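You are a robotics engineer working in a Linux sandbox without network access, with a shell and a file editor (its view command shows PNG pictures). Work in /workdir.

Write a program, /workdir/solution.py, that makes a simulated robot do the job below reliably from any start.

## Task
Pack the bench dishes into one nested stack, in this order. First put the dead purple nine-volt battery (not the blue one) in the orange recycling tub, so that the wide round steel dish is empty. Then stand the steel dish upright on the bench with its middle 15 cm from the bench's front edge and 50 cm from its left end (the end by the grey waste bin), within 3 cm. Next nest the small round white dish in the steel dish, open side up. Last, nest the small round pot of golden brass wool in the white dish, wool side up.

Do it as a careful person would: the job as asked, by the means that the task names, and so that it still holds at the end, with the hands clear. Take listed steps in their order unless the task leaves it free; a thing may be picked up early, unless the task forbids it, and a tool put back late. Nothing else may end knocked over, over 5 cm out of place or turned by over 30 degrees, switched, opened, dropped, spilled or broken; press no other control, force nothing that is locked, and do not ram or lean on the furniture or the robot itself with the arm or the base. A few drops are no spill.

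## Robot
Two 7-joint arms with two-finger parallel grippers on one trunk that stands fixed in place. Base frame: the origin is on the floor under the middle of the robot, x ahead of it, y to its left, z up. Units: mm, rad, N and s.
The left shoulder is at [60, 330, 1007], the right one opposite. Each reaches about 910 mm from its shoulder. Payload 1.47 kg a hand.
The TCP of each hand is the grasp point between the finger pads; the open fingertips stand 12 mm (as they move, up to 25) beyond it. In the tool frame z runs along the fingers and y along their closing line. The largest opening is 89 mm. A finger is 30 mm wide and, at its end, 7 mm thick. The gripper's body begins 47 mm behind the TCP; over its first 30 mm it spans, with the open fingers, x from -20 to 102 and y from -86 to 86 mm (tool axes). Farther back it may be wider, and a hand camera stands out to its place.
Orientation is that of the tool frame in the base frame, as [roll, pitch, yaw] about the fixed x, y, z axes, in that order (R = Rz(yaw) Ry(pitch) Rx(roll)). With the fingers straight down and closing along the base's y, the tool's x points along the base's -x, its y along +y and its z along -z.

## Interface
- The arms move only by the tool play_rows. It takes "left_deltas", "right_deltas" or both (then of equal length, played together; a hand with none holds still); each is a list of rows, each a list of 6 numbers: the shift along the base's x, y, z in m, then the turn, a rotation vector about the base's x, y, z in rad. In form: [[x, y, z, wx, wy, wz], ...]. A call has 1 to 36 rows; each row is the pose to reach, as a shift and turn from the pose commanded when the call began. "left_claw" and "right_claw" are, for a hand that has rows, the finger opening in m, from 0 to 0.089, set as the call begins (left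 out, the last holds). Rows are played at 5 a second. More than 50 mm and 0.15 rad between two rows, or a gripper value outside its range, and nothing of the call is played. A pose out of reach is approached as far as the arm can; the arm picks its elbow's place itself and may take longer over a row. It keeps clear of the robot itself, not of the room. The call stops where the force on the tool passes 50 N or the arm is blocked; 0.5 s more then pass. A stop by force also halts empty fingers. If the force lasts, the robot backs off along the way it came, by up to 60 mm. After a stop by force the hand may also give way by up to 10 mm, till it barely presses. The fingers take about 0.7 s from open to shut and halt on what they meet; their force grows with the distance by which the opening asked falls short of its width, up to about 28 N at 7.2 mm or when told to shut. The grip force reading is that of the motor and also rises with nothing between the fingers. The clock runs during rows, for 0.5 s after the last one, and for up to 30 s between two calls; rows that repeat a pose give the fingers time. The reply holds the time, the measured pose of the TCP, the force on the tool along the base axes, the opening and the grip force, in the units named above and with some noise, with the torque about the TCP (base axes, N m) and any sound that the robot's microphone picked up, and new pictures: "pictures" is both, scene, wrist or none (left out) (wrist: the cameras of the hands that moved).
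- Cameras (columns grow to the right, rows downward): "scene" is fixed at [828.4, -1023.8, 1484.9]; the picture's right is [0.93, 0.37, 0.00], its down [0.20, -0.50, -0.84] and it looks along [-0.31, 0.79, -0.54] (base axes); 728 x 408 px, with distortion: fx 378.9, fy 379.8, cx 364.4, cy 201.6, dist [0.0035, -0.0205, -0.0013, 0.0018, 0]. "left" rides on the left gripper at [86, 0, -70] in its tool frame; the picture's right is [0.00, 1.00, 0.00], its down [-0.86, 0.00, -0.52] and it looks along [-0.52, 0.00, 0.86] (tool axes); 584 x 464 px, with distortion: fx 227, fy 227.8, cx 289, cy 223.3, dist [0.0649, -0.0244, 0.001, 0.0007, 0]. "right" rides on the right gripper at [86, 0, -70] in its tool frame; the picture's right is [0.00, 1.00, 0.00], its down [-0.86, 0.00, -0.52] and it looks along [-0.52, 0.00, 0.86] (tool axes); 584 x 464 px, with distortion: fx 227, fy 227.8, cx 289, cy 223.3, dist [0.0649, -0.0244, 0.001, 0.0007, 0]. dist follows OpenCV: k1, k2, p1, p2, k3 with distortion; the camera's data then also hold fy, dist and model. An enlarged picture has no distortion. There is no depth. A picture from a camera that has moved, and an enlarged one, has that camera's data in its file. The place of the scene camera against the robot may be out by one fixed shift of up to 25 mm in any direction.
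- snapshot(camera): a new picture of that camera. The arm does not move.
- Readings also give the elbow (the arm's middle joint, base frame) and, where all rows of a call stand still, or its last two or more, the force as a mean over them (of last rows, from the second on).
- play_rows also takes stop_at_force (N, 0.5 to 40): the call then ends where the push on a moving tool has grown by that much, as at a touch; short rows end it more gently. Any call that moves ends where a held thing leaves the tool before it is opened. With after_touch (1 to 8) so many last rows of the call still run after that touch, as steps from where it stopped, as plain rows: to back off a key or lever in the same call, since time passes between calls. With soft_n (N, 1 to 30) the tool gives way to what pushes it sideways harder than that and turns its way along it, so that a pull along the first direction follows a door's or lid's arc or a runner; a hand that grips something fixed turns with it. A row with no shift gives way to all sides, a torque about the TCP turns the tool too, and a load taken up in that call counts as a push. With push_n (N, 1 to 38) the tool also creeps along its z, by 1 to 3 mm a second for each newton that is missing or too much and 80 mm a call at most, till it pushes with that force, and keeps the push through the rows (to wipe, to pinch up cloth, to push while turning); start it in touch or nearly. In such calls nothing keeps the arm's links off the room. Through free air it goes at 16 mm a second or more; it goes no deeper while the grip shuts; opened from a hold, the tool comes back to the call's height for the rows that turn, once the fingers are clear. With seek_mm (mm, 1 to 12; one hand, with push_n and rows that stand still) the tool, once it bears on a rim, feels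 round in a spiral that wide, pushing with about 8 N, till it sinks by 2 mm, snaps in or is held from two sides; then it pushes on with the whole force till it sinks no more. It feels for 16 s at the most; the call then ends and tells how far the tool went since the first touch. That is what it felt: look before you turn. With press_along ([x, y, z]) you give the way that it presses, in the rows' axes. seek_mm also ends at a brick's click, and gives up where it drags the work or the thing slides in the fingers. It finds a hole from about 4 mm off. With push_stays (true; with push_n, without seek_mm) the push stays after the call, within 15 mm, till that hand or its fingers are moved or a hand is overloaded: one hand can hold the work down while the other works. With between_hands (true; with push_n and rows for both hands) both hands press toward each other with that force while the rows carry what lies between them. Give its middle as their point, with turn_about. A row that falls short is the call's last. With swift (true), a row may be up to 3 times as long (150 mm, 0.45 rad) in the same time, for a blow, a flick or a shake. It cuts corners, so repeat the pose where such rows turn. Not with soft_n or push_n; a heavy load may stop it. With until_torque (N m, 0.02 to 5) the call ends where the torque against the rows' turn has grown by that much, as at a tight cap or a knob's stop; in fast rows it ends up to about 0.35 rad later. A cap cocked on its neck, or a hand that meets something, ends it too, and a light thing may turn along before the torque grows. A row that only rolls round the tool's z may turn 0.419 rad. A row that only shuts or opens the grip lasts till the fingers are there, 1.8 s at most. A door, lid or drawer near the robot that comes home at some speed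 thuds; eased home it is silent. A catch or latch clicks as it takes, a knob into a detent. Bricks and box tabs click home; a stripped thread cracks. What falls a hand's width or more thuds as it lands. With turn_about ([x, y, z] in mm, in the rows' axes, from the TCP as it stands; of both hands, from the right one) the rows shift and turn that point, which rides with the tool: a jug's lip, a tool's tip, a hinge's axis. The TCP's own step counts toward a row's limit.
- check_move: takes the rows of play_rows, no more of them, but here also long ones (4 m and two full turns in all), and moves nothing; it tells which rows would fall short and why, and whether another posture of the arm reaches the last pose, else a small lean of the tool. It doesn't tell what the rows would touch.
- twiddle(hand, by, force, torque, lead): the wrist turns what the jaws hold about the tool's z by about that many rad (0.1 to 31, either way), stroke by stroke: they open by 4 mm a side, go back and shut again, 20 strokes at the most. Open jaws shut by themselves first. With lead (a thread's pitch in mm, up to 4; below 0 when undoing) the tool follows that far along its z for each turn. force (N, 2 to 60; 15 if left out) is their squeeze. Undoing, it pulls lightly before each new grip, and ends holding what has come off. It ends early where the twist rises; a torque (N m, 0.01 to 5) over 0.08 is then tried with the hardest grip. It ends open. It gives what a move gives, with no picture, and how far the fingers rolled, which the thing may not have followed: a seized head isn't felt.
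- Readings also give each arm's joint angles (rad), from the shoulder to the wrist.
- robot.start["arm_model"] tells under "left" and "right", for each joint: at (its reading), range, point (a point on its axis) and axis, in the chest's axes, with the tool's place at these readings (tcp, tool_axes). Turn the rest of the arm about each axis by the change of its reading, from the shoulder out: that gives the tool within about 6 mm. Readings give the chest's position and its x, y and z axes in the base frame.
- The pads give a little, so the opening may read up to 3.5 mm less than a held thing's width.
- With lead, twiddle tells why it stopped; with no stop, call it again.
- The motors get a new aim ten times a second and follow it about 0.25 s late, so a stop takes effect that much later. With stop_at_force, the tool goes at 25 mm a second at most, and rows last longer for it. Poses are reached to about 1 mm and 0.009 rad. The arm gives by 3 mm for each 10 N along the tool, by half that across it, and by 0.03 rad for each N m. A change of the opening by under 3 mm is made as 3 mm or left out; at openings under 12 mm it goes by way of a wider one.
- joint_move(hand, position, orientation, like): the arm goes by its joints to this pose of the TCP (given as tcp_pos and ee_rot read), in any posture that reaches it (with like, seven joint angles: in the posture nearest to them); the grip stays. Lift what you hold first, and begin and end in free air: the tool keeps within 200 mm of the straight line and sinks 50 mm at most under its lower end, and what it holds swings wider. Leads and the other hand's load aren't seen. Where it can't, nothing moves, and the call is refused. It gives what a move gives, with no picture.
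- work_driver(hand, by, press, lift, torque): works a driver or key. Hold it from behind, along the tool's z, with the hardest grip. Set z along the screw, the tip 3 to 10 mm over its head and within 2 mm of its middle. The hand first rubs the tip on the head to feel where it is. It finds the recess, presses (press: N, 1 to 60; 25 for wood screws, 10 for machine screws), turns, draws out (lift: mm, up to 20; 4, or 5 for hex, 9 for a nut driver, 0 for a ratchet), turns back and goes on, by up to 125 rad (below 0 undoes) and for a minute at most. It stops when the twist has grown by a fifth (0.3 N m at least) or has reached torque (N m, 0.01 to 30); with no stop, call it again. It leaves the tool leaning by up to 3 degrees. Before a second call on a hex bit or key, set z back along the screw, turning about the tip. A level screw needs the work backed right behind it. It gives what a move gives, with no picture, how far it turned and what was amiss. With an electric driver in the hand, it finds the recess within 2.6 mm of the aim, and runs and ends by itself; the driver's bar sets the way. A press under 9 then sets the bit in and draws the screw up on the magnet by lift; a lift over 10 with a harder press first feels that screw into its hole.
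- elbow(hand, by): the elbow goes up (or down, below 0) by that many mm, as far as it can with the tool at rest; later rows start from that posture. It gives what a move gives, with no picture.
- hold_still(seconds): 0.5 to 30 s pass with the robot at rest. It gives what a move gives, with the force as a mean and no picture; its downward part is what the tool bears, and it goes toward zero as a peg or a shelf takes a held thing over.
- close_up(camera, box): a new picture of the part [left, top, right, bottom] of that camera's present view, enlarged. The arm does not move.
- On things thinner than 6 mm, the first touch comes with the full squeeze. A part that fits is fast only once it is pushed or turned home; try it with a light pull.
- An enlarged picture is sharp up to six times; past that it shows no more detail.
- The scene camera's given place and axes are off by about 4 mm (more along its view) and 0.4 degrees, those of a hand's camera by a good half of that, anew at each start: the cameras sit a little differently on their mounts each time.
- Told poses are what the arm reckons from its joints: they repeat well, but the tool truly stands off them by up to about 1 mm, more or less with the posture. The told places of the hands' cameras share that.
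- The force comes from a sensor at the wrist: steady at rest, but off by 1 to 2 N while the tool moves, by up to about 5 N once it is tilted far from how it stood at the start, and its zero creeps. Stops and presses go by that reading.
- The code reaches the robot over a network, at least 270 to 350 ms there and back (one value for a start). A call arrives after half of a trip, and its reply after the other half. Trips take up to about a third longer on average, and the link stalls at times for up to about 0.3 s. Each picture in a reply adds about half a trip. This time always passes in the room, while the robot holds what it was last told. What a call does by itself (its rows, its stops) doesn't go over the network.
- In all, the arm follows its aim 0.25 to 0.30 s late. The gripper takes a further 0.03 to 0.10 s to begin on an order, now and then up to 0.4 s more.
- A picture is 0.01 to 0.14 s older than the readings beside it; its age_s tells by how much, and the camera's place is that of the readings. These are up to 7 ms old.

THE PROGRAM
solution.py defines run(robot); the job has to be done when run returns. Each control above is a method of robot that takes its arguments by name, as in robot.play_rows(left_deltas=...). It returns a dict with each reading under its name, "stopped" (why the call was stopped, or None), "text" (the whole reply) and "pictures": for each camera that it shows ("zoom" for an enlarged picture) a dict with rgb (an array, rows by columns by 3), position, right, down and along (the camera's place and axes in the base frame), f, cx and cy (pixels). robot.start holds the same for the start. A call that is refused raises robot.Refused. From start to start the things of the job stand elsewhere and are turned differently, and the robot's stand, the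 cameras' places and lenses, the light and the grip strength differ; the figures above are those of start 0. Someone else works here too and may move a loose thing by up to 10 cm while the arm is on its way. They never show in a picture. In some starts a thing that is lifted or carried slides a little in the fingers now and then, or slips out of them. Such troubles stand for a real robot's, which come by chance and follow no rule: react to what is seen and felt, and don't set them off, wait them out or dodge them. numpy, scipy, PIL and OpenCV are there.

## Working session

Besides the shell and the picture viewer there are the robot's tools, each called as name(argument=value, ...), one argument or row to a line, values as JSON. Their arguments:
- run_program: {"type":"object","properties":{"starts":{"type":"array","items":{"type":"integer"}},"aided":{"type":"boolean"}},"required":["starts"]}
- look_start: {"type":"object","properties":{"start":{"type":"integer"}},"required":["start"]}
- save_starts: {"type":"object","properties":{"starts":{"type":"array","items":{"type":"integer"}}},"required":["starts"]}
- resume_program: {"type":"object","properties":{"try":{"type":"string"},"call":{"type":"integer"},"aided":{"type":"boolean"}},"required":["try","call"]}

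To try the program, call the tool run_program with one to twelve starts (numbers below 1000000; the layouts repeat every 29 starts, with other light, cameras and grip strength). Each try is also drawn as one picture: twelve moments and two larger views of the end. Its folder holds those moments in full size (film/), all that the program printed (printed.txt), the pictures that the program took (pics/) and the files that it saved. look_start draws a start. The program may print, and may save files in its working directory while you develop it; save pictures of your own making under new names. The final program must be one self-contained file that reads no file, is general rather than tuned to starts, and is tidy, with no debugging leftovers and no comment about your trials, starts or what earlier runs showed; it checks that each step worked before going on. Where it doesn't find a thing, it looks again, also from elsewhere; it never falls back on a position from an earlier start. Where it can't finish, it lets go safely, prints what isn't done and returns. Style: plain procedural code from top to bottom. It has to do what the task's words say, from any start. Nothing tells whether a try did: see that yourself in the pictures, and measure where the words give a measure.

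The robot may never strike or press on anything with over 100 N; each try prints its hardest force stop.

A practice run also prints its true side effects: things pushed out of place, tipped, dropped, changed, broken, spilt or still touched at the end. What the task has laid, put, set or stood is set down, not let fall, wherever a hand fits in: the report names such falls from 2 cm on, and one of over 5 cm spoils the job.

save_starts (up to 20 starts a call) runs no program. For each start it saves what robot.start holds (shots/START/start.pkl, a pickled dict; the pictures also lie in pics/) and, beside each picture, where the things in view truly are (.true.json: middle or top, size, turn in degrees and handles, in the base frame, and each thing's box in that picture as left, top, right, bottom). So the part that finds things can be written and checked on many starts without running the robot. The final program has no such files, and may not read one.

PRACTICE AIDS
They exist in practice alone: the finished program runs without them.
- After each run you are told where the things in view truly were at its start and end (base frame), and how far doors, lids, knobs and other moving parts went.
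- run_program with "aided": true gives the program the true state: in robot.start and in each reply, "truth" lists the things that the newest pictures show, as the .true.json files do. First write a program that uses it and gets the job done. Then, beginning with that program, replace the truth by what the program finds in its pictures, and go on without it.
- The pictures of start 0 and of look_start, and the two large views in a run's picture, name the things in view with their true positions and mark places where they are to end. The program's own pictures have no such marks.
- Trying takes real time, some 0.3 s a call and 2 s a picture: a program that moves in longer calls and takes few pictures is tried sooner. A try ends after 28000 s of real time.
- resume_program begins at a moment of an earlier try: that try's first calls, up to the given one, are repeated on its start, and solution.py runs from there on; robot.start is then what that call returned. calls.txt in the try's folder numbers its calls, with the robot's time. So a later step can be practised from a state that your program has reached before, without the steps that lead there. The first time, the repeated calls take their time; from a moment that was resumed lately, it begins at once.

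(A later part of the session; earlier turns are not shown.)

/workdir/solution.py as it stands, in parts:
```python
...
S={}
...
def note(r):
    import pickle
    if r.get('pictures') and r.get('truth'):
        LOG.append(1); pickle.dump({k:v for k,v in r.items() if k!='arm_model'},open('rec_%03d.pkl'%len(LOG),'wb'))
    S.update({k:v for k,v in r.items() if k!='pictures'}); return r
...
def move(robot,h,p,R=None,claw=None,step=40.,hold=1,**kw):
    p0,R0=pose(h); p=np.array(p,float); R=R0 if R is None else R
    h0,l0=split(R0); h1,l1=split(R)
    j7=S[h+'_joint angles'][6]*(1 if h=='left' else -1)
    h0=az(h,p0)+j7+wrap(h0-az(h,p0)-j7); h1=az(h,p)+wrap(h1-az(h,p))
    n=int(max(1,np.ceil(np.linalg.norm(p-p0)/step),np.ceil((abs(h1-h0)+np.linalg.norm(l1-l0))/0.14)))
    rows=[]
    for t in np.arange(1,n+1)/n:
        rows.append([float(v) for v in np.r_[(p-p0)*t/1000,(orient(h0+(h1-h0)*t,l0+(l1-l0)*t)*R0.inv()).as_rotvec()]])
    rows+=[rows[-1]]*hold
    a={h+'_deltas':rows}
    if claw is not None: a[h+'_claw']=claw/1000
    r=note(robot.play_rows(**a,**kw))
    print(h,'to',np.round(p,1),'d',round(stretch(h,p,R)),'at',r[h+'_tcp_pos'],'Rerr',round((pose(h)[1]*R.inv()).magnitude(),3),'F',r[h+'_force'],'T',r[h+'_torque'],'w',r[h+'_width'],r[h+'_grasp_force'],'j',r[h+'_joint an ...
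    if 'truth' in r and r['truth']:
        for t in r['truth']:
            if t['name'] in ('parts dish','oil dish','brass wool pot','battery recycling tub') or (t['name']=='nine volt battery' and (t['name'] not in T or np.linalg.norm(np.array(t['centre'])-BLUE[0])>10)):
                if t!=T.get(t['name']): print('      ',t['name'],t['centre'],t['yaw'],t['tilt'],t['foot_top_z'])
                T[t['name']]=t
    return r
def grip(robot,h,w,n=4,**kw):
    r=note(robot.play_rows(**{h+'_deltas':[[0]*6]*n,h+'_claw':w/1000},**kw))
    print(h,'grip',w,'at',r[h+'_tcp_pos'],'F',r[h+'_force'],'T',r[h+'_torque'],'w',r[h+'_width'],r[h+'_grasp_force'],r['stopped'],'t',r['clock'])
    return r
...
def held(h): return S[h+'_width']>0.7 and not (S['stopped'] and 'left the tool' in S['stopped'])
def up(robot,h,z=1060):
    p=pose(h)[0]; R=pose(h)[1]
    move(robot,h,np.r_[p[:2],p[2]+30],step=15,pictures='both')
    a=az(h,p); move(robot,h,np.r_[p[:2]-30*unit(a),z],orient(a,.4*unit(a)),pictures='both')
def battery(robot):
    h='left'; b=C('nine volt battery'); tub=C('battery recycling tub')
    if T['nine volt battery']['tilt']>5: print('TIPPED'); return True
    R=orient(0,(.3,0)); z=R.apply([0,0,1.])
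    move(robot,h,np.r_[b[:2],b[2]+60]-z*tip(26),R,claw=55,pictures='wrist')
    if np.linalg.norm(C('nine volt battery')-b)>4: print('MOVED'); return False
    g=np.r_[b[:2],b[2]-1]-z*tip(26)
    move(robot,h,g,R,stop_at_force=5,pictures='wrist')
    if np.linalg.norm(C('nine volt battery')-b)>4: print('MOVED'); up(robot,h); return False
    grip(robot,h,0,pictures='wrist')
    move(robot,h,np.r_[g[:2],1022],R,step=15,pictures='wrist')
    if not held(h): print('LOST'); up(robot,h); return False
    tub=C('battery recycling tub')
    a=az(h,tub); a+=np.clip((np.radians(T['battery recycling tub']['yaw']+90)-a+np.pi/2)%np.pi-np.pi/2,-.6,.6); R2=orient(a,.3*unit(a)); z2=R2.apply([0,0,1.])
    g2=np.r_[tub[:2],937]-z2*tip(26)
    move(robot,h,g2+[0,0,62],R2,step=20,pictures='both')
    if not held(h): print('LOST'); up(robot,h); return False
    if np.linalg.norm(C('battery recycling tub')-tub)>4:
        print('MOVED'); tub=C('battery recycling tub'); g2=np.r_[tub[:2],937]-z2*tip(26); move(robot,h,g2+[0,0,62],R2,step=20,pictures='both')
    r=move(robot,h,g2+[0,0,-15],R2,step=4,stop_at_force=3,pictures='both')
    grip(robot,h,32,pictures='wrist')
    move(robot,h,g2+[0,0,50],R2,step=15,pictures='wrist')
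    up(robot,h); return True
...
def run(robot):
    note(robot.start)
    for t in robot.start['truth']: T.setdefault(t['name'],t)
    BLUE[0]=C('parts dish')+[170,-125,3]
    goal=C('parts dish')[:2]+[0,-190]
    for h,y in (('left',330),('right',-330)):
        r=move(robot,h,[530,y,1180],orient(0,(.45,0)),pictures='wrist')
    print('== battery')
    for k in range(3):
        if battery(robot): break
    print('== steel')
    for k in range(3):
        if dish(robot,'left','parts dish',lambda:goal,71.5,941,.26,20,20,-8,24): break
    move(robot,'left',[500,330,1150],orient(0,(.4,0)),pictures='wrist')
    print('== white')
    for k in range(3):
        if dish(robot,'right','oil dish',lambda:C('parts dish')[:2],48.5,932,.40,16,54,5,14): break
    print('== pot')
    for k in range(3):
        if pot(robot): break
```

```bash
cd /workdir; grep -n "LOST\|MOVED\|TIPPED" runs/005_*/printed.txt; sed -e 's/ j \[[^]]*\]//; s/ T \[[^]]*\]//; s/; the commanded.*got//' runs/005_start0/printed.txt | cut -c1-250 | head -75; ls runs/005_start0 | head; du -sh runs/005_start0
```

```text
runs/005_start0/printed.txt:9:LOST
left to [ 530.  330. 1180.] d 467 at [530.3, 330.2, 1180.4] Rerr 0.005 F [0.0, 0.4, 0.0] w 88.8 0.0 None t 6.2
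right to [ 530. -330. 1180.] d 467 at [530.2, -329.9, 1179.7] Rerr 0.002 F [-0.3, 0.2, 0.0] w 88.8 0.1 None t 12.6
== battery
left to [ 582.7  160.  1021.7] d 468 at [583.1, 159.9, 1021.6] Rerr 0.005 F [0.1, 0.1, -0.2] w 54.8 0.1 None t 15.2
left to [582.7 160.  960.7] d 441 at [582.5, 160.1, 961.0] Rerr 0.003 F [0.4, -0.1, 0.1] w 54.8 0.0 None t 18.9
left grip 0 at [582.5, 160.0, 961.1] F [0.2, 0.1, 0.1] w 26.4 27.7 None t 21.1
left to [ 582.7  160.  1022. ] d 468 at [582.6, 160.0, 1021.7] Rerr 0.005 F [0.2, 0.1, 0.1] w 0.0 21.3 stopped in row 6 (left hand): the held thing left the tool; the commanded pose is now the measured one t 23.2
       nine volt battery [593.0, 155.0, 938.0] -92.0 0 [914.0, 962.0]
LOST
left to [ 582.6  160.  1051.7] d 483 at [582.8, 160.0, 1052.0] Rerr 0.002 F [0.0, 0.1, -0.1] w 0.0 21.0 None t 24.9
left to [ 554.1  169.3 1060. ] d 433 at [553.5, 169.6, 1060.3] Rerr 0.002 F [0.3, 0.0, 0.1] w 0.0 21.3 None t 27.1
left to [ 585.7  155.  1021.7] d 472 at [586.0, 155.1, 1021.0] Rerr 0.007 F [0.0, 0.1, 0.1] w 54.8 0.0 None t 29.5
left to [585.7 155.  960.7] d 445 at [586.1, 154.5, 960.9] Rerr 0.003 F [0.2, 0.0, 0.3] w 54.8 0.1 None t 33.2
left grip 0 at [586.1, 154.4, 961.3] F [0.0, -0.1, 0.4] w 26.8 28.8 None t 35.4
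left to [ 585.7  155.  1022. ] d 472 at [585.3, 154.8, 1021.5] Rerr 0.003 F [0.4, 0.0, -0.6] w 26.8 27.3 None t 37.6
       nine volt battery [592.0, 155.0, 999.0] -91.0 0 [974.0, 1023.0]
left to [ 559.9  338.1 1022.7] d 436 at [560.3, 338.8, 1023.0] Rerr 0.005 F [-0.1, 0.0, -0.3] w 26.8 27.7 None t 41.0
       nine volt battery [566.0, 335.0, 1000.0] -124.0 0 [976.0, 1025.0]
left to [559.9 338.1 945.7] d 400 at [559.7, 337.8, 951.3] Rerr 0.012 F [0.5, 0.5, 0.3] w 26.4 27.7 stopped in row 21 (left hand): the force on the tool changed by as much as was asked t 46.4
       nine volt battery [566.0, 334.0, 928.0] -125.0 1 [904.0, 953.0]
       battery recycling tub [566.0, 334.0, 930.0] -175.0 0 [900.0, 960.0]
left grip 32 at [559.7, 337.8, 951.3] F [0.1, 0.2, 0.1] w 31.6 0.0 None t 48.6
left to [ 559.9  338.1 1010.7] d 430 at [559.7, 338.3, 1010.6] Rerr 0.005 F [0.1, 0.0, -0.3] w 31.6 0.1 None t 50.7
       nine volt battery [565.0, 335.0, 928.0] -124.0 0 [904.0, 952.0]
       battery recycling tub [567.0, 338.0, 930.0] -177.0 0 [900.0, 960.0]
left to [ 559.7  338.3 1040.6] d 446 at [560.2, 338.3, 1040.8] Rerr 0.0 F [-0.1, 0.0, -0.2] w 31.6 0.0 None t 52.4
left to [ 529.7  337.8 1060. ] d 394 at [529.4, 337.4, 1059.7] Rerr 0.012 F [0.4, 0.1, -0.2] w 31.6 0.1 None t 55.0
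== steel
left to [ 508.9  200.5 1013. ] d 401 at [508.3, 200.8, 1012.7] Rerr 0.006 F [-0.1, 0.0, 0.3] w 34.4 0.0 None t 59.9
left to [525.  192.5 945.3] d 383 at [525.3, 192.7, 945.5] Rerr 0.005 F [0.2, 0.5, 0.2] w 34.4 0.1 None t 64.0
left grip 0 at [525.9, 192.5, 947.1] F [1.0, -0.2, 2.6] w 3.6 26.1 None t 66.0
left to [525.  192.5 965.3] d 392 at [524.2, 193.0, 962.8] Rerr 0.025 F [0.1, 0.2, -2.8] w 3.2 25.9 None t 67.8
       parts dish [587.0, 162.0, 929.0] -90.0 7 [896.0, 963.0]
left to [525.    2.5 965.3] d 468 at [525.3, 2.5, 966.3] Rerr 0.008 F [0.1, 0.5, -3.1] w 3.2 25.2 None t 71.2
       parts dish [588.0, -30.0, 935.0] -91.0 6 [904.0, 966.0]
left to [525.    2.5 937.3] d 458 at [525.4, 2.1, 954.6] Rerr 0.011 F [0.2, 0.3, -1.6] w 3.2 25.3 stopped in row 7 (left hand): the force on the tool changed by as much as was asked t 73.8
       parts dish [589.0, -30.0, 924.0] -91.0 5 [895.0, 953.0]
left grip 24 at [525.4, 2.1, 954.7] F [0.3, 0.3, -0.2] w 24.0 0.0 None t 76.2
left to [516.2   6.7 993.4] d 470 at [515.7, 6.0, 993.5] Rerr 0.008 F [0.1, 0.1, 0.0] w 24.0 0.1 None t 78.2
       parts dish [588.0, -29.0, 921.0] -91.0 0 [900.0, 942.0]
left to [ 515.7    6.  1023.5] d 486 at [516.2, 6.8, 1023.2] Rerr 0.002 F [0.1, 0.1, 0.0] w 24.0 0.1 None t 79.9
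left to [ 491.2   23.4 1060. ] d 441 at [490.9, 23.6, 1059.5] Rerr 0.005 F [0.2, 0.1, -0.4] w 24.0 0.0 None t 83.7
left to [ 500.  330. 1150.] d 437 at [499.9, 330.1, 1150.5] Rerr 0.005 F [0.3, 0.1, -0.4] w 24.0 0.1 None t 86.8
== white
right to [ 467.  -240.5 1004.3] d 319 at [466.3, -240.5, 1003.7] Rerr 0.003 F [-0.2, 0.4, 0.2] w 33.5 0.1 None t 90.0
right to [ 492.2 -230.   939.8] d 308 at [492.5, -229.9, 939.8] Rerr 0.004 F [0.0, -0.3, 0.5] w 33.5 0.1 None t 94.1
right grip 0 at [492.8, -230.1, 940.5] F [0.5, 0.2, 1.0] w 7.2 27.9 None t 96.1
right to [ 492.2 -230.   993.8] d 335 at [492.3, -230.1, 993.7] Rerr 0.003 F [-0.1, 0.0, -0.6] w 7.2 27.8 None t 98.8
       oil dish [539.0, -210.0, 969.0] 145.0 0 [953.0, 985.0]
right to [540.2 -49.  993.8] d 433 at [539.7, -49.1, 993.8] Rerr 0.006 F [0.0, 0.1, -0.9] w 7.2 27.9 None t 102.3
       oil dish [586.0, -30.0, 969.0] 145.0 0 [953.0, 985.0]
right to [540.2 -49.  944.8] d 414 at [540.4, -48.6, 954.6] Rerr 0.007 F [0.3, 0.4, 0.2] w 7.2 27.8 stopped in row 16 (right hand): the force on the tool changed by as much as was asked t 106.7
       oil dish [587.0, -29.0, 930.0] 145.0 0 [914.0, 946.0]
right grip 14 at [540.5, -48.6, 954.6] F [-0.2, 0.1, 0.2] w 14.4 0.1 None t 108.9
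right to [526.1 -54.6 991.4] d 418 at [525.9, -54.5, 991.3] Rerr 0.003 F [-0.6, 0.2, -0.1] w 14.4 0.0 None t 111.0
right to [ 525.9  -54.5 1021.3] d 432 at [525.7, -54.6, 1021.9] Rerr 0.002 F [-0.2, 0.5, 0.1] w 14.4 0.1 None t 112.6
right to [ 500.1  -69.8 1060. ] d 427 at [500.5, -70.3, 1059.4] Rerr 0.004 F [-0.2, 0.5, 0.0] w 14.4 0.0 None t 116.8
== pot
right to [ 659.1 -193.7 1003.7] d 552 at [658.9, -193.8, 1003.5] Rerr 0.005 F [-0.3, 0.4, 0.1] w 88.8 0.1 None t 119.4
right to [ 659.1 -193.7  933.7] d 527 at [659.1, -193.4, 933.2] Rerr 0.002 F [-0.3, 0.3, 0.1] w 88.8 0.1 None t 123.5
right grip 0 at [658.9, -193.3, 933.8] F [-0.3, 0.3, 0.1] w 63.6 27.7 None t 125.8
right to [ 659.1 -193.7  991.7] d 547 at [659.3, -193.8, 991.9] Rerr 0.001 F [-0.2, 0.3, -1.3] w 63.6 28.3 None t 128.4
       brass wool pot [662.0, -194.0, 971.0] -161.0 0 [958.0, 984.0]
right to [584.4 -30.5 991.7] d 538 at [584.2, -30.3, 991.5] Rerr 0.006 F [0.0, 0.2, -1.4] w 63.6 27.3 None t 131.6
       brass wool pot [587.0, -29.0, 971.0] -144.0 0 [957.0, 984.0]
right to [584.4 -30.5 943.7] d 520 at [584.7, -30.0, 957.9] Rerr 0.004 F [0.7, 0.6, 0.4] w 63.6 27.4 stopped in row 14 (right hand): the force on the tool changed by as much as was asked t 135.7
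       brass wool pot [588.0, -29.0, 937.0] -144.0 0 [924.0, 950.0]
right grip 68 at [584.5, -30.0, 958.0] F [0.1, 0.1, 0.1] w 67.7 0.0 None t 137.7
right to [584.5 -30.  988. ] d 537 at [584.5, -30.3, 988.3] Rerr 0.003 F [0.0, 0.3, 0.1] w 68.4 0.0 None t 139.8
       brass wool pot [587.0, -29.0, 934.0] -143.0 0 [921.0, 947.0]
right to [ 584.5  -30.3 1018.3] d 549 at [584.5, -30.4, 1018.1] Rerr 0.0 F [0.4, 0.6, 0.1] w 68.4 0.0 None t 141.6
right to [ 558.5  -45.2 1060. ] d 479 at [558.4, -45.4, 1059.7] Rerr 0.005 F [0.1, 0.5, -0.1] w 68.4 0.1 None t 143.5
calls.txt
film
film.png
pics
printed.txt
rec_001.pkl
rec_002.pkl
rec_003.pkl
rec_004.pkl
rec_005.pkl
104M	runs/005_start0
```

View /workdir/runs/005_start0/film.png

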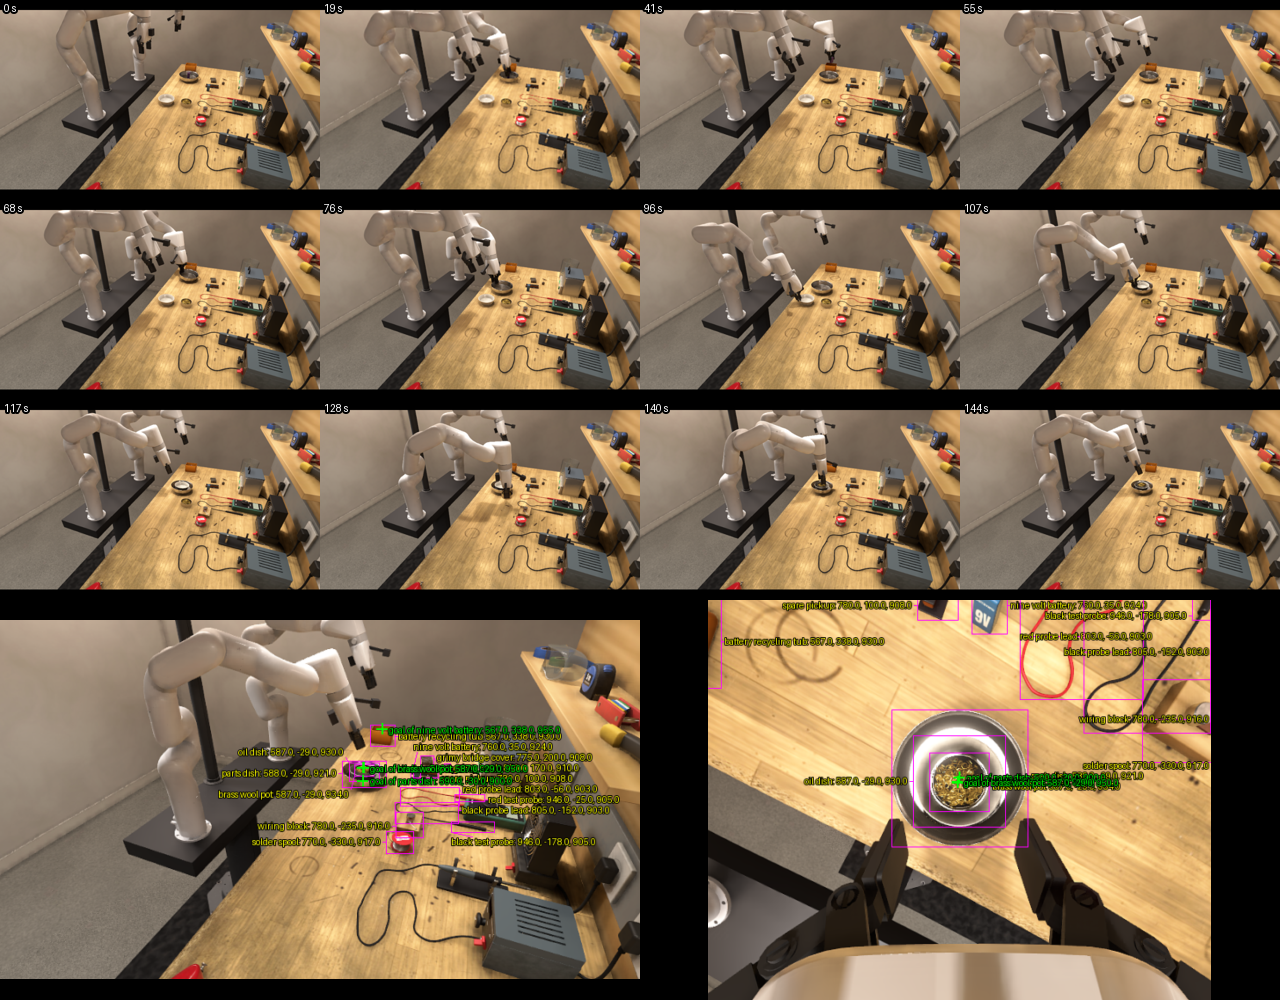

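```bash
cd /workdir; python3 - <<'E'
s=open('solution.py').read()
s=s.replace("S={}\n","S={}\n_f=open('log.txt','w')\n_p=print\ndef print(*a):\n    _p(*a,file=_f,flush=True)\n    if a[0] in ('LOST','MOVED','TIPPED'): _p(*a,S['clock'])\n",1)
s=s.replace("    r=note(robot.play_rows(**a,**kw))","    kw.pop('pictures',None)\n    r=note(robot.play_rows(**a,**kw))")
s=s.replace("def grip(robot,h,w,n=4,**kw):\n","def grip(robot,h,w,n=4,**kw):\n    kw.pop('pictures',None)\n")
s=s.replace("71.5,941,.26,20,20","71.5,941,.35,20,20")
s=s.replace("""    if not held(h): print('LOST'); up(robot,h); return False""","""    if not held(h): print('LOST'); up(robot,h); note(robot.snapshot(camera=h)); return False""")
open('solution.py','w').write(s)
E
```

```text
(no output)
```

run_program(
  starts=[1,3,6,9,10,11,12,13,14,15,16,17],
  aided=true,
)

```text
start 1: the program ran to its end; ended at 131 s after 50 calls; force stops 0; side effects: none; picture: runs/006_start1/film.png
truly, at the start (base frame, mm): nine volt battery middle [640.0, 160.0, 938.0], turned -90.0 degrees; battery recycling tub middle [732.0, 337.0, 930.0], turned 176.0 degrees; parts dish middle [640.0, 160.0, 921.0], turned -90.0 degrees; bare bench front top [640.0, -120.0, 900.0], turned -90.0 degrees; oil dish middle [582.0, -186.0, 916.0], turned -169.0 degrees; brass wool pot middle [654.0, -314.0, 913.0], turned 31.0 degrees
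truly, at the end (base frame, mm): nine volt battery middle [733.0, 333.0, 928.0], turned -55.0 degrees; battery recycling tub middle [733.0, 333.0, 930.0], turned 177.0 degrees; parts dish middle [644.0, -24.0, 921.0], turned -84.0 degrees; bare bench front top [640.0, -120.0, 900.0], turned -90.0 degrees; oil dish middle [642.0, -23.0, 930.0], turned -168.0 degrees; brass wool pot middle [642.0, -23.0, 934.0], turned 55.0 degrees; nine volt battery middle [810.0, 35.0, 924.0], turned -90.0 degrees; red probe lead middle [853.0, -56.0, 903.0]; spare pickup middle [830.0, 100.0, 908.0], turned -82.0 degrees; black probe lead middle [855.0, -152.0, 903.0]; wiring block middle [830.0, -235.0, 916.0], turned -90.0 degrees; grimy bridge cover middle [825.0, 200.0, 908.0], turned -78.0 degrees; grimy knob middle [900.0, 170.0, 910.0], turned -90.0 degrees; solder spool middle [820.0, -330.0, 917.0], turned -150.0 degrees; red test probe middle [996.0, -25.0, 905.0], turned -90.0 degrees; black test probe middle [996.0, -178.0, 905.0], turned -90.0 degrees
truly, parts that move: cleaner start button slides from 0 (shut) to 3 (open) mm: -0 at the start, -0 to -0 on the way, -0 at the end; ultrasonic cleaner lid turns from 0 (shut) to 98 (open) degrees: -0 at the start, -0 to -0 on the way, -0 at the end; heat dial turns from 0 (shut) to 240 (open) degrees: 0 at the start, 0 to 0 on the way, 0 at the end
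LOST 103.0

start 3: the program ran to its end; ended at 137 s after 51 calls; force stops 0; side effects: none; picture: runs/006_start3/film.png
truly, at the start (base frame, mm): nine volt battery middle [640.0, 160.0, 938.0], turned -90.0 degrees; battery recycling tub middle [687.0, 338.0, 930.0], turned -26.0 degrees; parts dish middle [640.0, 160.0, 921.0], turned -90.0 degrees; bare bench front top [640.0, -120.0, 900.0], turned -90.0 degrees; oil dish middle [571.0, -311.0, 916.0], turned -91.0 degrees; brass wool pot middle [563.0, -428.0, 913.0], turned 112.0 degrees
truly, at the end (base frame, mm): nine volt battery middle [687.0, 336.0, 928.0], turned -55.0 degrees; battery recycling tub middle [687.0, 335.0, 930.0], turned -25.0 degrees; parts dish middle [644.0, -23.0, 921.0], turned -84.0 degrees; bare bench front top [640.0, -120.0, 900.0], turned -90.0 degrees; oil dish middle [642.0, -22.0, 930.0], turned -90.0 degrees; brass wool pot middle [643.0, -21.0, 934.0], turned 145.0 degrees; nine volt battery middle [810.0, 35.0, 924.0], turned -90.0 degrees; red probe lead middle [853.0, -56.0, 903.0]; spare pickup middle [830.0, 100.0, 908.0], turned -82.0 degrees; black probe lead middle [855.0, -152.0, 903.0]; wiring block middle [830.0, -235.0, 916.0], turned -90.0 degrees; grimy bridge cover middle [825.0, 200.0, 908.0], turned -78.0 degrees; grimy knob middle [900.0, 170.0, 910.0], turned -90.0 degrees; solder spool middle [820.0, -330.0, 917.0], turned -150.0 degrees; red test probe middle [996.0, -25.0, 905.0], turned -90.0 degrees; black test probe middle [996.0, -178.0, 905.0], turned -90.0 degrees
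truly, parts that move: cleaner start button slides from 0 (shut) to 3 (open) mm: -0 at the start, -0 to -0 on the way, -0 at the end; ultrasonic cleaner lid turns from 0 (shut) to 98 (open) degrees: -0 at the start, -0 to -0 on the way, -0 at the end
LOST 108.0

start 6: the program ran to its end; ended at 121 s after 43 calls; force stops 0; side effects: none; picture: runs/006_start6/film.png
truly, at the start (base frame, mm): nine volt battery middle [590.0, 210.0, 938.0], turned -90.0 degrees; battery recycling tub middle [554.0, 361.0, 930.0], turned -12.0 degrees; parts dish middle [590.0, 210.0, 921.0], turned -90.0 degrees; bare bench front top [590.0, -70.0, 900.0], turned -90.0 degrees; oil dish middle [569.0, -137.0, 916.0], turned 110.0 degrees; brass wool pot middle [611.0, -460.0, 913.0], turned -2.0 degrees
truly, at the end (base frame, mm): nine volt battery middle [554.0, 358.0, 928.0], turned -52.0 degrees; battery recycling tub middle [555.0, 357.0, 930.0], turned -10.0 degrees; parts dish middle [590.0, 20.0, 921.0], turned -89.0 degrees; bare bench front top [590.0, -70.0, 900.0], turned -90.0 degrees; oil dish middle [589.0, 18.0, 930.0], turned 109.0 degrees; brass wool pot middle [589.0, 18.0, 934.0], turned 44.0 degrees; nine volt battery middle [760.0, 85.0, 924.0], turned -90.0 degrees; red probe lead middle [803.0, -6.0, 903.0]; black probe lead middle [805.0, -102.0, 903.0]; spare pickup middle [780.0, 150.0, 908.0], turned -82.0 degrees; wiring block middle [780.0, -185.0, 916.0], turned -90.0 degrees; grimy bridge cover middle [775.0, 250.0, 908.0], turned -78.0 degrees; solder spool middle [770.0, -280.0, 917.0], turned -150.0 degrees; grimy knob middle [850.0, 220.0, 910.0], turned -90.0 degrees; red test probe middle [946.0, 25.0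, 905.0], turned -90.0 degrees; black test probe middle [946.0, -128.0, 905.0], turned -90.0 degrees
truly, parts that move: cleaner start button slides from 0 (shut) to 3 (open) mm: -0 at the start, -0 to -0 on the way, -0 at the end; heat dial turns from 0 (shut) to 240 (open) degrees: 0 at the start, 0 to 0 on the way, 0 at the end; soldering station switch turns from -22 (shut) to 22 (open) degrees: -22 at the start, -22 to -22 on the way, -22 at the end

start 9: the program ran to its end; ended at 139 s after 53 calls; force stops 0; side effects: none; picture: runs/006_start9/film.png
truly, at the start (base frame, mm): nine volt battery middle [640.0, 210.0, 938.0], turned -90.0 degrees; battery recycling tub middle [686.0, 432.0, 930.0], turned -82.0 degrees; parts dish middle [640.0, 210.0, 921.0], turned -90.0 degrees; bare bench front top [640.0, -70.0, 900.0], turned -90.0 degrees; oil dish middle [573.0, -164.0, 916.0], turned -134.0 degrees; brass wool pot middle [572.0, -290.0, 913.0], turned -154.0 degrees
truly, at the end (base frame, mm): nine volt battery middle [687.0, 432.0, 928.0], turned -82.0 degrees; battery recycling tub middle [686.0, 432.0, 930.0], turned -82.0 degrees; parts dish middle [640.0, 20.0, 921.0], turned -76.0 degrees; bare bench front top [640.0, -70.0, 900.0], turned -90.0 degrees; oil dish middle [641.0, 22.0, 930.0], turned -137.0 degrees; brass wool pot middle [640.0, 21.0, 934.0], turned -123.0 degrees; nine volt battery middle [810.0, 85.0, 924.0], turned -90.0 degrees; red probe lead middle [853.0, -5.0, 903.0]; spare pickup middle [830.0, 150.0, 908.0], turned -82.0 degrees; black probe lead middle [855.0, -102.0, 903.0]; wiring block middle [830.0, -185.0, 916.0], turned -90.0 degrees; grimy bridge cover middle [825.0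, 250.0, 908.0], turned -78.0 degrees; solder spool middle [820.0, -280.0, 917.0], turned -150.0 degrees; grimy knob middle [900.0, 220.0, 910.0], turned -90.0 degrees; red test probe middle [996.0, 25.0, 905.0], turned -90.0 degrees; black test probe middle [996.0, -128.0, 905.0], turned -90.0 degrees
truly, parts that move: cleaner start button slides from 0 (shut) to 3 (open) mm: -0 at the start, -0 to -0 on the way, -0 at the end
LOST 51.7
MOVED 87.5
MOVED 89.0

start 10: the program ran to its end; ended at 125 s after 43 calls; force stops 0; side effects: none; picture: runs/006_start10/film.png
truly, at the start (base frame, mm): nine volt battery middle [590.0, 110.0, 938.0], turned -90.0 degrees; battery recycling tub middle [590.0, 311.0, 930.0], turned 34.0 degrees; parts dish middle [590.0, 110.0, 921.0], turned -90.0 degrees; bare bench front top [590.0, -170.0, 900.0], turned -90.0 degrees; oil dish middle [528.0, -324.0, 916.0], turned 100.0 degrees; brass wool pot middle [611.0, -561.0, 913.0], turned 24.0 degrees
truly, at the end (base frame, mm): nine volt battery middle [591.0, 311.0, 928.0], turned -126.0 degrees; battery recycling tub middle [590.0, 311.0, 930.0], turned 34.0 degrees; parts dish middle [590.0, -80.0, 921.0], turned -90.0 degrees; bare bench front top [590.0, -170.0, 900.0], turned -90.0 degrees; oil dish middle [588.0, -82.0, 930.0], turned 100.0 degrees; brass wool pot middle [588.0, -82.0, 934.0], turned 71.0 degrees; nine volt battery middle [760.0, -15.0, 924.0], turned -90.0 degrees; red probe lead middle [803.0, -106.0, 903.0]; spare pickup middle [780.0, 50.0, 908.0], turned -82.0 degrees; black probe lead middle [805.0, -202.0, 903.0]; wiring block middle [780.0, -285.0, 916.0], turned -90.0 degrees; grimy bridge cover middle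 [775.0, 150.0, 908.0], turned -78.0 degrees; solder spool middle [770.0, -380.0, 917.0], turned -150.0 degrees; grimy knob middle [850.0, 120.0, 910.0], turned -90.0 degrees; red test probe middle [946.0, -75.0, 905.0], turned -90.0 degrees; black test probe middle [946.0, -228.0, 905.0], turned -90.0 degrees
truly, parts that move: cleaner start button slides from 0 (shut) to 3 (open) mm: -0 at the start, -0 to -0 on the way, -0 at the end; heat dial turns from 0 (shut) to 240 (open) degrees: 0 at the start, 0 to 0 on the way, 0 at the end; soldering station switch turns from -22 (shut) to 22 (open) degrees: -22 at the start, -22 to -22 on the way, -22 at the end

start 11: the program ran to its end; ended at 122 s after 43 calls; force stops 0; side effects: none; picture: runs/006_start11/film.png
truly, at the start (base frame, mm): nine volt battery middle [540.0, 210.0, 938.0], turned -90.0 degrees; battery recycling tub middle [646.0, 359.0, 930.0], turned 42.0 degrees; parts dish middle [540.0, 210.0, 921.0], turned -90.0 degrees; bare bench front top [540.0, -70.0, 900.0], turned -90.0 degrees; oil dish middle [474.0, -136.0, 916.0], turned -113.0 degrees; brass wool pot middle [543.0, -282.0, 913.0], turned 111.0 degrees
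truly, at the end (base frame, mm): nine volt battery middle [646.0, 359.0, 928.0], turned -122.0 degrees; battery recycling tub middle [646.0, 359.0, 930.0], turned 42.0 degrees; parts dish middle [540.0, 20.0, 921.0], turned -89.0 degrees; bare bench front top [540.0, -70.0, 900.0], turned -90.0 degrees; oil dish middle [539.0, 17.0, 930.0], turned -112.0 degrees; brass wool pot middle [540.0, 18.0, 934.0], turned 141.0 degrees; nine volt battery middle [710.0, 85.0, 924.0], turned -90.0 degrees; red probe lead middle [753.0, -6.0, 903.0]; black probe lead middle [755.0, -102.0, 903.0]; spare pickup middle [730.0, 150.0, 908.0], turned -82.0 degrees; wiring block middle [730.0, -185.0, 916.0], turned -90.0 degrees; grimy bridge cover middle [725.0, 250.0, 908.0], turned -78.0 degrees; solder spool middle [720.0, -280.0, 917.0], turned -150.0 degrees; grimy knob middle [800.0, 220.0, 910.0], turned -90.0 degrees; red test probe middle [896.0, 25.0, 905.0], turned -90.0 degrees; black test probe middle [896.0, -128.0, 905.0], turned -90.0 degrees
truly, parts that move: cleaner start button slides from 0 (shut) to 3 (open) mm: -0 at the start, -0 to -0 on the way, -0 at the end; ultrasonic cleaner lid turns from 0 (shut) to 98 (open) degrees: -0 at the start, -0 to -0 on the way, -0 at the end

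start 12: the program ran to its end; ended at 126 s after 44 calls; force stops 0; side effects: none; picture: runs/006_start12/film.png
truly, at the start (base frame, mm): nine volt battery middle [540.0, 160.0, 938.0], turned -90.0 degrees; battery recycling tub middle [645.0, 309.0, 930.0], turned -172.0 degrees; parts dish middle [540.0, 160.0, 921.0], turned -90.0 degrees; bare bench front top [540.0, -120.0, 900.0], turned -90.0 degrees; oil dish middle [499.0, -186.0, 916.0], turned 99.0 degrees; brass wool pot middle [515.0, -499.0, 913.0], turned 146.0 degrees
truly, at the end (base frame, mm): nine volt battery middle [646.0, 312.0, 928.0], turned -126.0 degrees; battery recycling tub middle [646.0, 314.0, 930.0], turned -174.0 degrees; parts dish middle [541.0, -29.0, 921.0], turned -88.0 degrees; bare bench front top [540.0, -120.0, 900.0], turned -90.0 degrees; oil dish middle [539.0, -30.0, 930.0], turned 95.0 degrees; brass wool pot middle [540.0, -29.0, 934.0], turned -161.0 degrees; nine volt battery middle [710.0, 35.0, 924.0], turned -90.0 degrees; red probe lead middle [753.0, -56.0, 903.0]; spare pickup middle [730.0, 100.0, 908.0], turned -82.0 degrees; black probe lead middle [755.0, -152.0, 903.0]; wiring block middle [730.0, -235.0, 916.0], turned -90.0 degrees; grimy bridge cover middle [725.0, 200.0, 908.0], turned -78.0 degrees; solder spool middle [720.0, -330.0, 917.0], turned -150.0 degrees; grimy knob middle [800.0, 170.0, 910.0], turned -90.0 degrees; rusty screw middle [810.0, 253.0, 903.0], turned -70.0 degrees; red test probe middle [896.0, -25.0, 905.0], turned -90.0 degrees
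truly, parts that move: cleaner start button slides from 0 (shut) to 3 (open) mm: -0 at the start, -0 to -0 on the way, -0 at the end; ultrasonic cleaner lid turns from 0 (shut) to 98 (open) degrees: -0 at the start, -0 to -0 on the way, -0 at the end; heat dial turns from 0 (shut) to 240 (open) degrees: 0 at the start, 0 to 0 on the way, 0 at the end; soldering station switch turns from -22 (shut) to 22 (open) degrees: -22 at the start, -22 to -22 on the way, -22 at the end
MOVED 71.4

start 13: the program ran to its end; ended at 119 s after 43 calls; force stops 0; side effects: none; picture: runs/006_start13/film.png
truly, at the start (base frame, mm): nine volt battery middle [590.0, 160.0, 938.0], turned -90.0 degrees; battery recycling tub middle [707.0, 306.0, 930.0], turned 52.0 degrees; parts dish middle [590.0, 160.0, 921.0], turned -90.0 degrees; bare bench front top [590.0, -120.0, 900.0], turned -90.0 degrees; oil dish middle [526.0, -188.0, 916.0], turned 59.0 degrees; brass wool pot middle [477.0, -414.0, 913.0], turned 58.0 degrees
truly, at the end (base frame, mm): nine volt battery middle [708.0, 307.0, 928.0], turned -126.0 degrees; battery recycling tub middle [707.0, 306.0, 930.0], turned 52.0 degrees; parts dish middle [590.0, -29.0, 921.0], turned -90.0 degrees; bare bench front top [590.0, -120.0, 900.0], turned -90.0 degrees; oil dish middle [588.0, -31.0, 930.0], turned 61.0 degrees; brass wool pot middle [588.0, -30.0, 934.0], turned 99.0 degrees; nine volt battery middle [760.0, 35.0, 924.0], turned -90.0 degrees; red probe lead middle [803.0, -56.0, 903.0]; spare pickup middle [780.0, 100.0, 908.0], turned -82.0 degrees; black probe lead middle [805.0, -152.0, 903.0]; wiring block middle [780.0, -235.0, 916.0], turned -90.0 degrees; grimy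 bridge cover middle [775.0, 200.0, 908.0], turned -78.0 degrees; solder spool middle [770.0, -330.0, 917.0], turned -150.0 degrees; grimy knob middle [850.0, 170.0, 910.0], turned -90.0 degrees; red test probe middle [946.0, -25.0, 905.0], turned -90.0 degrees; black test probe middle [946.0, -178.0, 905.0], turned -90.0 degrees
truly, parts that move: cleaner start button slides from 0 (shut) to 3 (open) mm: -0 at the start, -0 to -0 on the way, -0 at the end; ultrasonic cleaner lid turns from 0 (shut) to 98 (open) degrees: -0 at the start, -0 to -0 on the way, -0 at the end

start 14: the program ran to its end; ended at 122 s after 43 calls; force stops 0; side effects: none; picture: runs/006_start14/film.png
truly, at the start (base frame, mm): nine volt battery middle [640.0, 210.0, 938.0], turned -90.0 degrees; battery recycling tub middle [604.0, 470.0, 930.0], turned 175.0 degrees; parts dish middle [640.0, 210.0, 921.0], turned -90.0 degrees; bare bench front top [640.0, -70.0, 900.0], turned -90.0 degrees; oil dish middle [618.0, -134.0, 916.0], turned 171.0 degrees; brass wool pot middle [717.0, -463.0, 913.0], turned 157.0 degrees
truly, at the end (base frame, mm): nine volt battery middle [604.0, 468.0, 928.0], turned -41.0 degrees; battery recycling tub middle [605.0, 467.0, 930.0], turned 176.0 degrees; parts dish middle [640.0, 22.0, 921.0], turned -88.0 degrees; bare bench front top [640.0, -70.0, 900.0], turned -90.0 degrees; oil dish middle [638.0, 21.0, 930.0], turned 171.0 degrees; brass wool pot middle [639.0, 22.0, 934.0], turned -159.0 degrees; nine volt battery middle [810.0, 85.0, 924.0], turned -90.0 degrees; red probe lead middle [853.0, -6.0, 903.0]; spare pickup middle [830.0, 150.0, 908.0], turned -82.0 degrees; black probe lead middle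 [855.0, -102.0, 903.0]; wiring block middle [830.0, -185.0, 916.0], turned -90.0 degrees; grimy bridge cover middle [825.0, 250.0, 908.0], turned -78.0 degrees; solder spool middle [820.0, -280.0, 917.0], turned -150.0 degrees; grimy knob middle [900.0, 220.0, 910.0], turned -90.0 degrees; red test probe middle [996.0, 25.0, 905.0], turned -90.0 degrees; black test probe middle [996.0, -128.0, 905.0], turned -90.0 degrees
truly, parts that move: cleaner start button slides from 0 (shut) to 3 (open) mm: -0 at the start, -0 to -0 on the way, -0 at the end; heat dial turns from 0 (shut) to 240 (open) degrees: 0 at the start, 0 to 0 on the way, 0 at the end; soldering station switch turns from -22 (shut) to 22 (open) degrees: -22 at the start, -22 to -22 on the way, -22 at the end

start 15: the program ran to its end; ended at 136 s after 50 calls; force stops 0; side effects: none; picture: runs/006_start15/film.png
truly, at the start (base frame, mm): nine volt battery middle [540.0, 160.0, 938.0], turned -90.0 degrees; battery recycling tub middle [519.0, 396.0, 930.0], turned 41.0 degrees; parts dish middle [540.0, 160.0, 921.0], turned -90.0 degrees; bare bench front top [540.0, -120.0, 900.0], turned -90.0 degrees; oil dish middle [492.0, -205.0, 916.0], turned 53.0 degrees; brass wool pot middle [621.0, -524.0, 913.0], turned 24.0 degrees; nine volt battery middle [710.0, 35.0, 924.0], turned -90.0 degrees
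truly, at the end (base frame, mm): nine volt battery middle [519.0, 397.0, 928.0], turned -116.0 degrees; battery recycling tub middle [519.0, 397.0, 930.0], turned 40.0 degrees; parts dish middle [540.0, -31.0, 921.0], turned -91.0 degrees; bare bench front top [540.0, -120.0, 900.0], turned -90.0 degrees; oil dish middle [538.0, -32.0, 930.0], turned 53.0 degrees; brass wool pot middle [538.0, -33.0, 934.0], turned 77.0 degrees; nine volt battery middle [710.0, 35.0, 924.0], turned -90.0 degrees; red probe lead middle [753.0, -55.0, 903.0]; black probe lead middle [755.0, -152.0, 903.0]; spare pickup middle [730.0, 100.0, 908.0], turned -82.0 degrees; wiring block middle [730.0, -235.0, 916.0], turned -90.0 degrees; grimy bridge cover middle [725.0, 200.0, 908.0], turned -78.0 degrees; solder spool middle [720.0, -330.0, 917.0], turned -150.0 degrees; rusty screw middle [801.0, 265.0, 903.0], turned -90.0 degrees; grimy knob middle [800.0, 170.0, 910.0], turned -90.0 degrees; rusty screw middle [810.0, 253.0, 903.0], turned -70.0 degrees
truly, parts that move: cleaner start button slides from 0 (shut) to 3 (open) mm: -0 at the start, -0 to -0 on the way, -0 at the end; heat dial turns from 0 (shut) to 240 (open) degrees: 0 at the start, 0 to 0 on the way, 0 at the end; soldering station switch turns from -22 (shut) to 22 (open) degrees: -22 at the start, -22 to -22 on the way, -22 at the end
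LOST 106.0

start 16: the program ran to its end; ended at 131 s after 47 calls; force stops 0; side effects: none; picture: runs/006_start16/film.png
truly, at the start (base frame, mm): nine volt battery middle [590.0, 160.0, 938.0], turned -90.0 degrees; battery recycling tub middle [671.0, 336.0, 930.0], turned 67.0 degrees; parts dish middle [590.0, 160.0, 921.0], turned -90.0 degrees; bare bench front top [590.0, -120.0, 900.0], turned -90.0 degrees; oil dish middle [544.0, -316.0, 916.0], turned 74.0 degrees; brass wool pot middle [587.0, -536.0, 913.0], turned 153.0 degrees
truly, at the end (base frame, mm): nine volt battery middle [672.0, 335.0, 928.0], turned -113.0 degrees; battery recycling tub middle [671.0, 336.0, 930.0], turned 67.0 degrees; parts dish middle [590.0, -30.0, 921.0], turned -91.0 degrees; bare bench front top [590.0, -120.0, 900.0], turned -90.0 degrees; oil dish middle [589.0, -30.0, 930.0], turned 73.0 degrees; brass wool pot middle [589.0, -30.0, 934.0], turned -150.0 degrees; nine volt battery middle [760.0, 35.0, 924.0], turned -90.0 degrees; red probe lead middle [803.0, -56.0, 903.0]; spare pickup middle [780.0, 100.0, 908.0], turned -82.0 degrees; black probe lead middle [805.0, -152.0, 903.0]; wiring block middle [780.0, -235.0, 916.0], turned -90.0 degrees; grimy bridge cover middle [775.0, 200.0, 908.0], turned -78.0 degrees; solder spool middle [770.0, -330.0, 917.0], turned -150.0 degrees; grimy knob middle [850.0, 170.0, 910.0], turned -90.0 degrees; red test probe middle [946.0, -25.0, 905.0], turned -90.0 degrees; black test probe middle [946.0, -178.0, 905.0], turned -90.0 degrees
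truly, parts that move: cleaner start button slides from 0 (shut) to 3 (open) mm: -0 at the start, -0 to -0 on the way, -0 at the end; heat dial turns from 0 (shut) to 240 (open) degrees: 0 at the start, 0 to 0 on the way, 0 at the end; soldering station switch turns from -22 (shut) to 22 (open) degrees: -22 at the start, -22 to -22 on the way, -22 at the end
MOVED 100.9

start 17: the program ran to its end; ended at 124 s after 43 calls; force stops 0; side effects: none; picture: runs/006_start17/film.png
truly, at the start (base frame, mm): nine volt battery middle [540.0, 110.0, 938.0], turned -90.0 degrees; battery recycling tub middle [511.0, 249.0, 930.0], turned 2.0 degrees; parts dish middle [540.0, 110.0, 921.0], turned -90.0 degrees; bare bench front top [540.0, -170.0, 900.0], turned -90.0 degrees; oil dish middle [520.0, -271.0, 916.0], turned 64.0 degrees; brass wool pot middle [508.0, -432.0, 913.0], turned -42.0 degrees; nine volt battery middle [710.0, -15.0, 924.0], turned -90.0 degrees; grimy bridge cover middle [725.0, 150.0, 908.0], turned -78.0 degrees; spare pickup middle [730.0, 50.0, 908.0], turned -82.0 degrees
truly, at the end (base frame, mm): nine volt battery middle [513.0, 251.0, 928.0], turned -136.0 degrees; battery recycling tub middle [512.0, 252.0, 930.0], turned 0.0 degrees; parts dish middle [540.0, -81.0, 921.0], turned -90.0 degrees; bare bench front top [540.0, -170.0, 900.0], turned -90.0 degrees; oil dish middle [539.0, -82.0, 930.0], turned 66.0 degrees; brass wool pot middle [539.0, -81.0, 934.0], turned -1.0 degrees; nine volt battery middle [710.0, -15.0, 924.0], turned -90.0 degrees; red probe lead middle [753.0, -106.0, 903.0]; spare pickup middle [730.0, 50.0, 908.0], turned -82.0 degrees; black probe lead middle [755.0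, -202.0, 903.0]; wiring block middle [730.0, -285.0, 916.0], turned -90.0 degrees; grimy bridge cover middle [725.0, 150.0, 908.0], turned -78.0 degrees; solder spool middle [720.0, -380.0, 917.0], turned -150.0 degrees; grimy knob middle [800.0, 120.0, 910.0], turned -90.0 degrees; rusty screw middle [801.0, 215.0, 903.0], turned -90.0 degrees; red test probe middle [896.0, -75.0, 905.0], turned -90.0 degrees
truly, parts that move: cleaner start button slides from 0 (shut) to 3 (open) mm: -0 at the start, -0 to -0 on the way, -0 at the end
```

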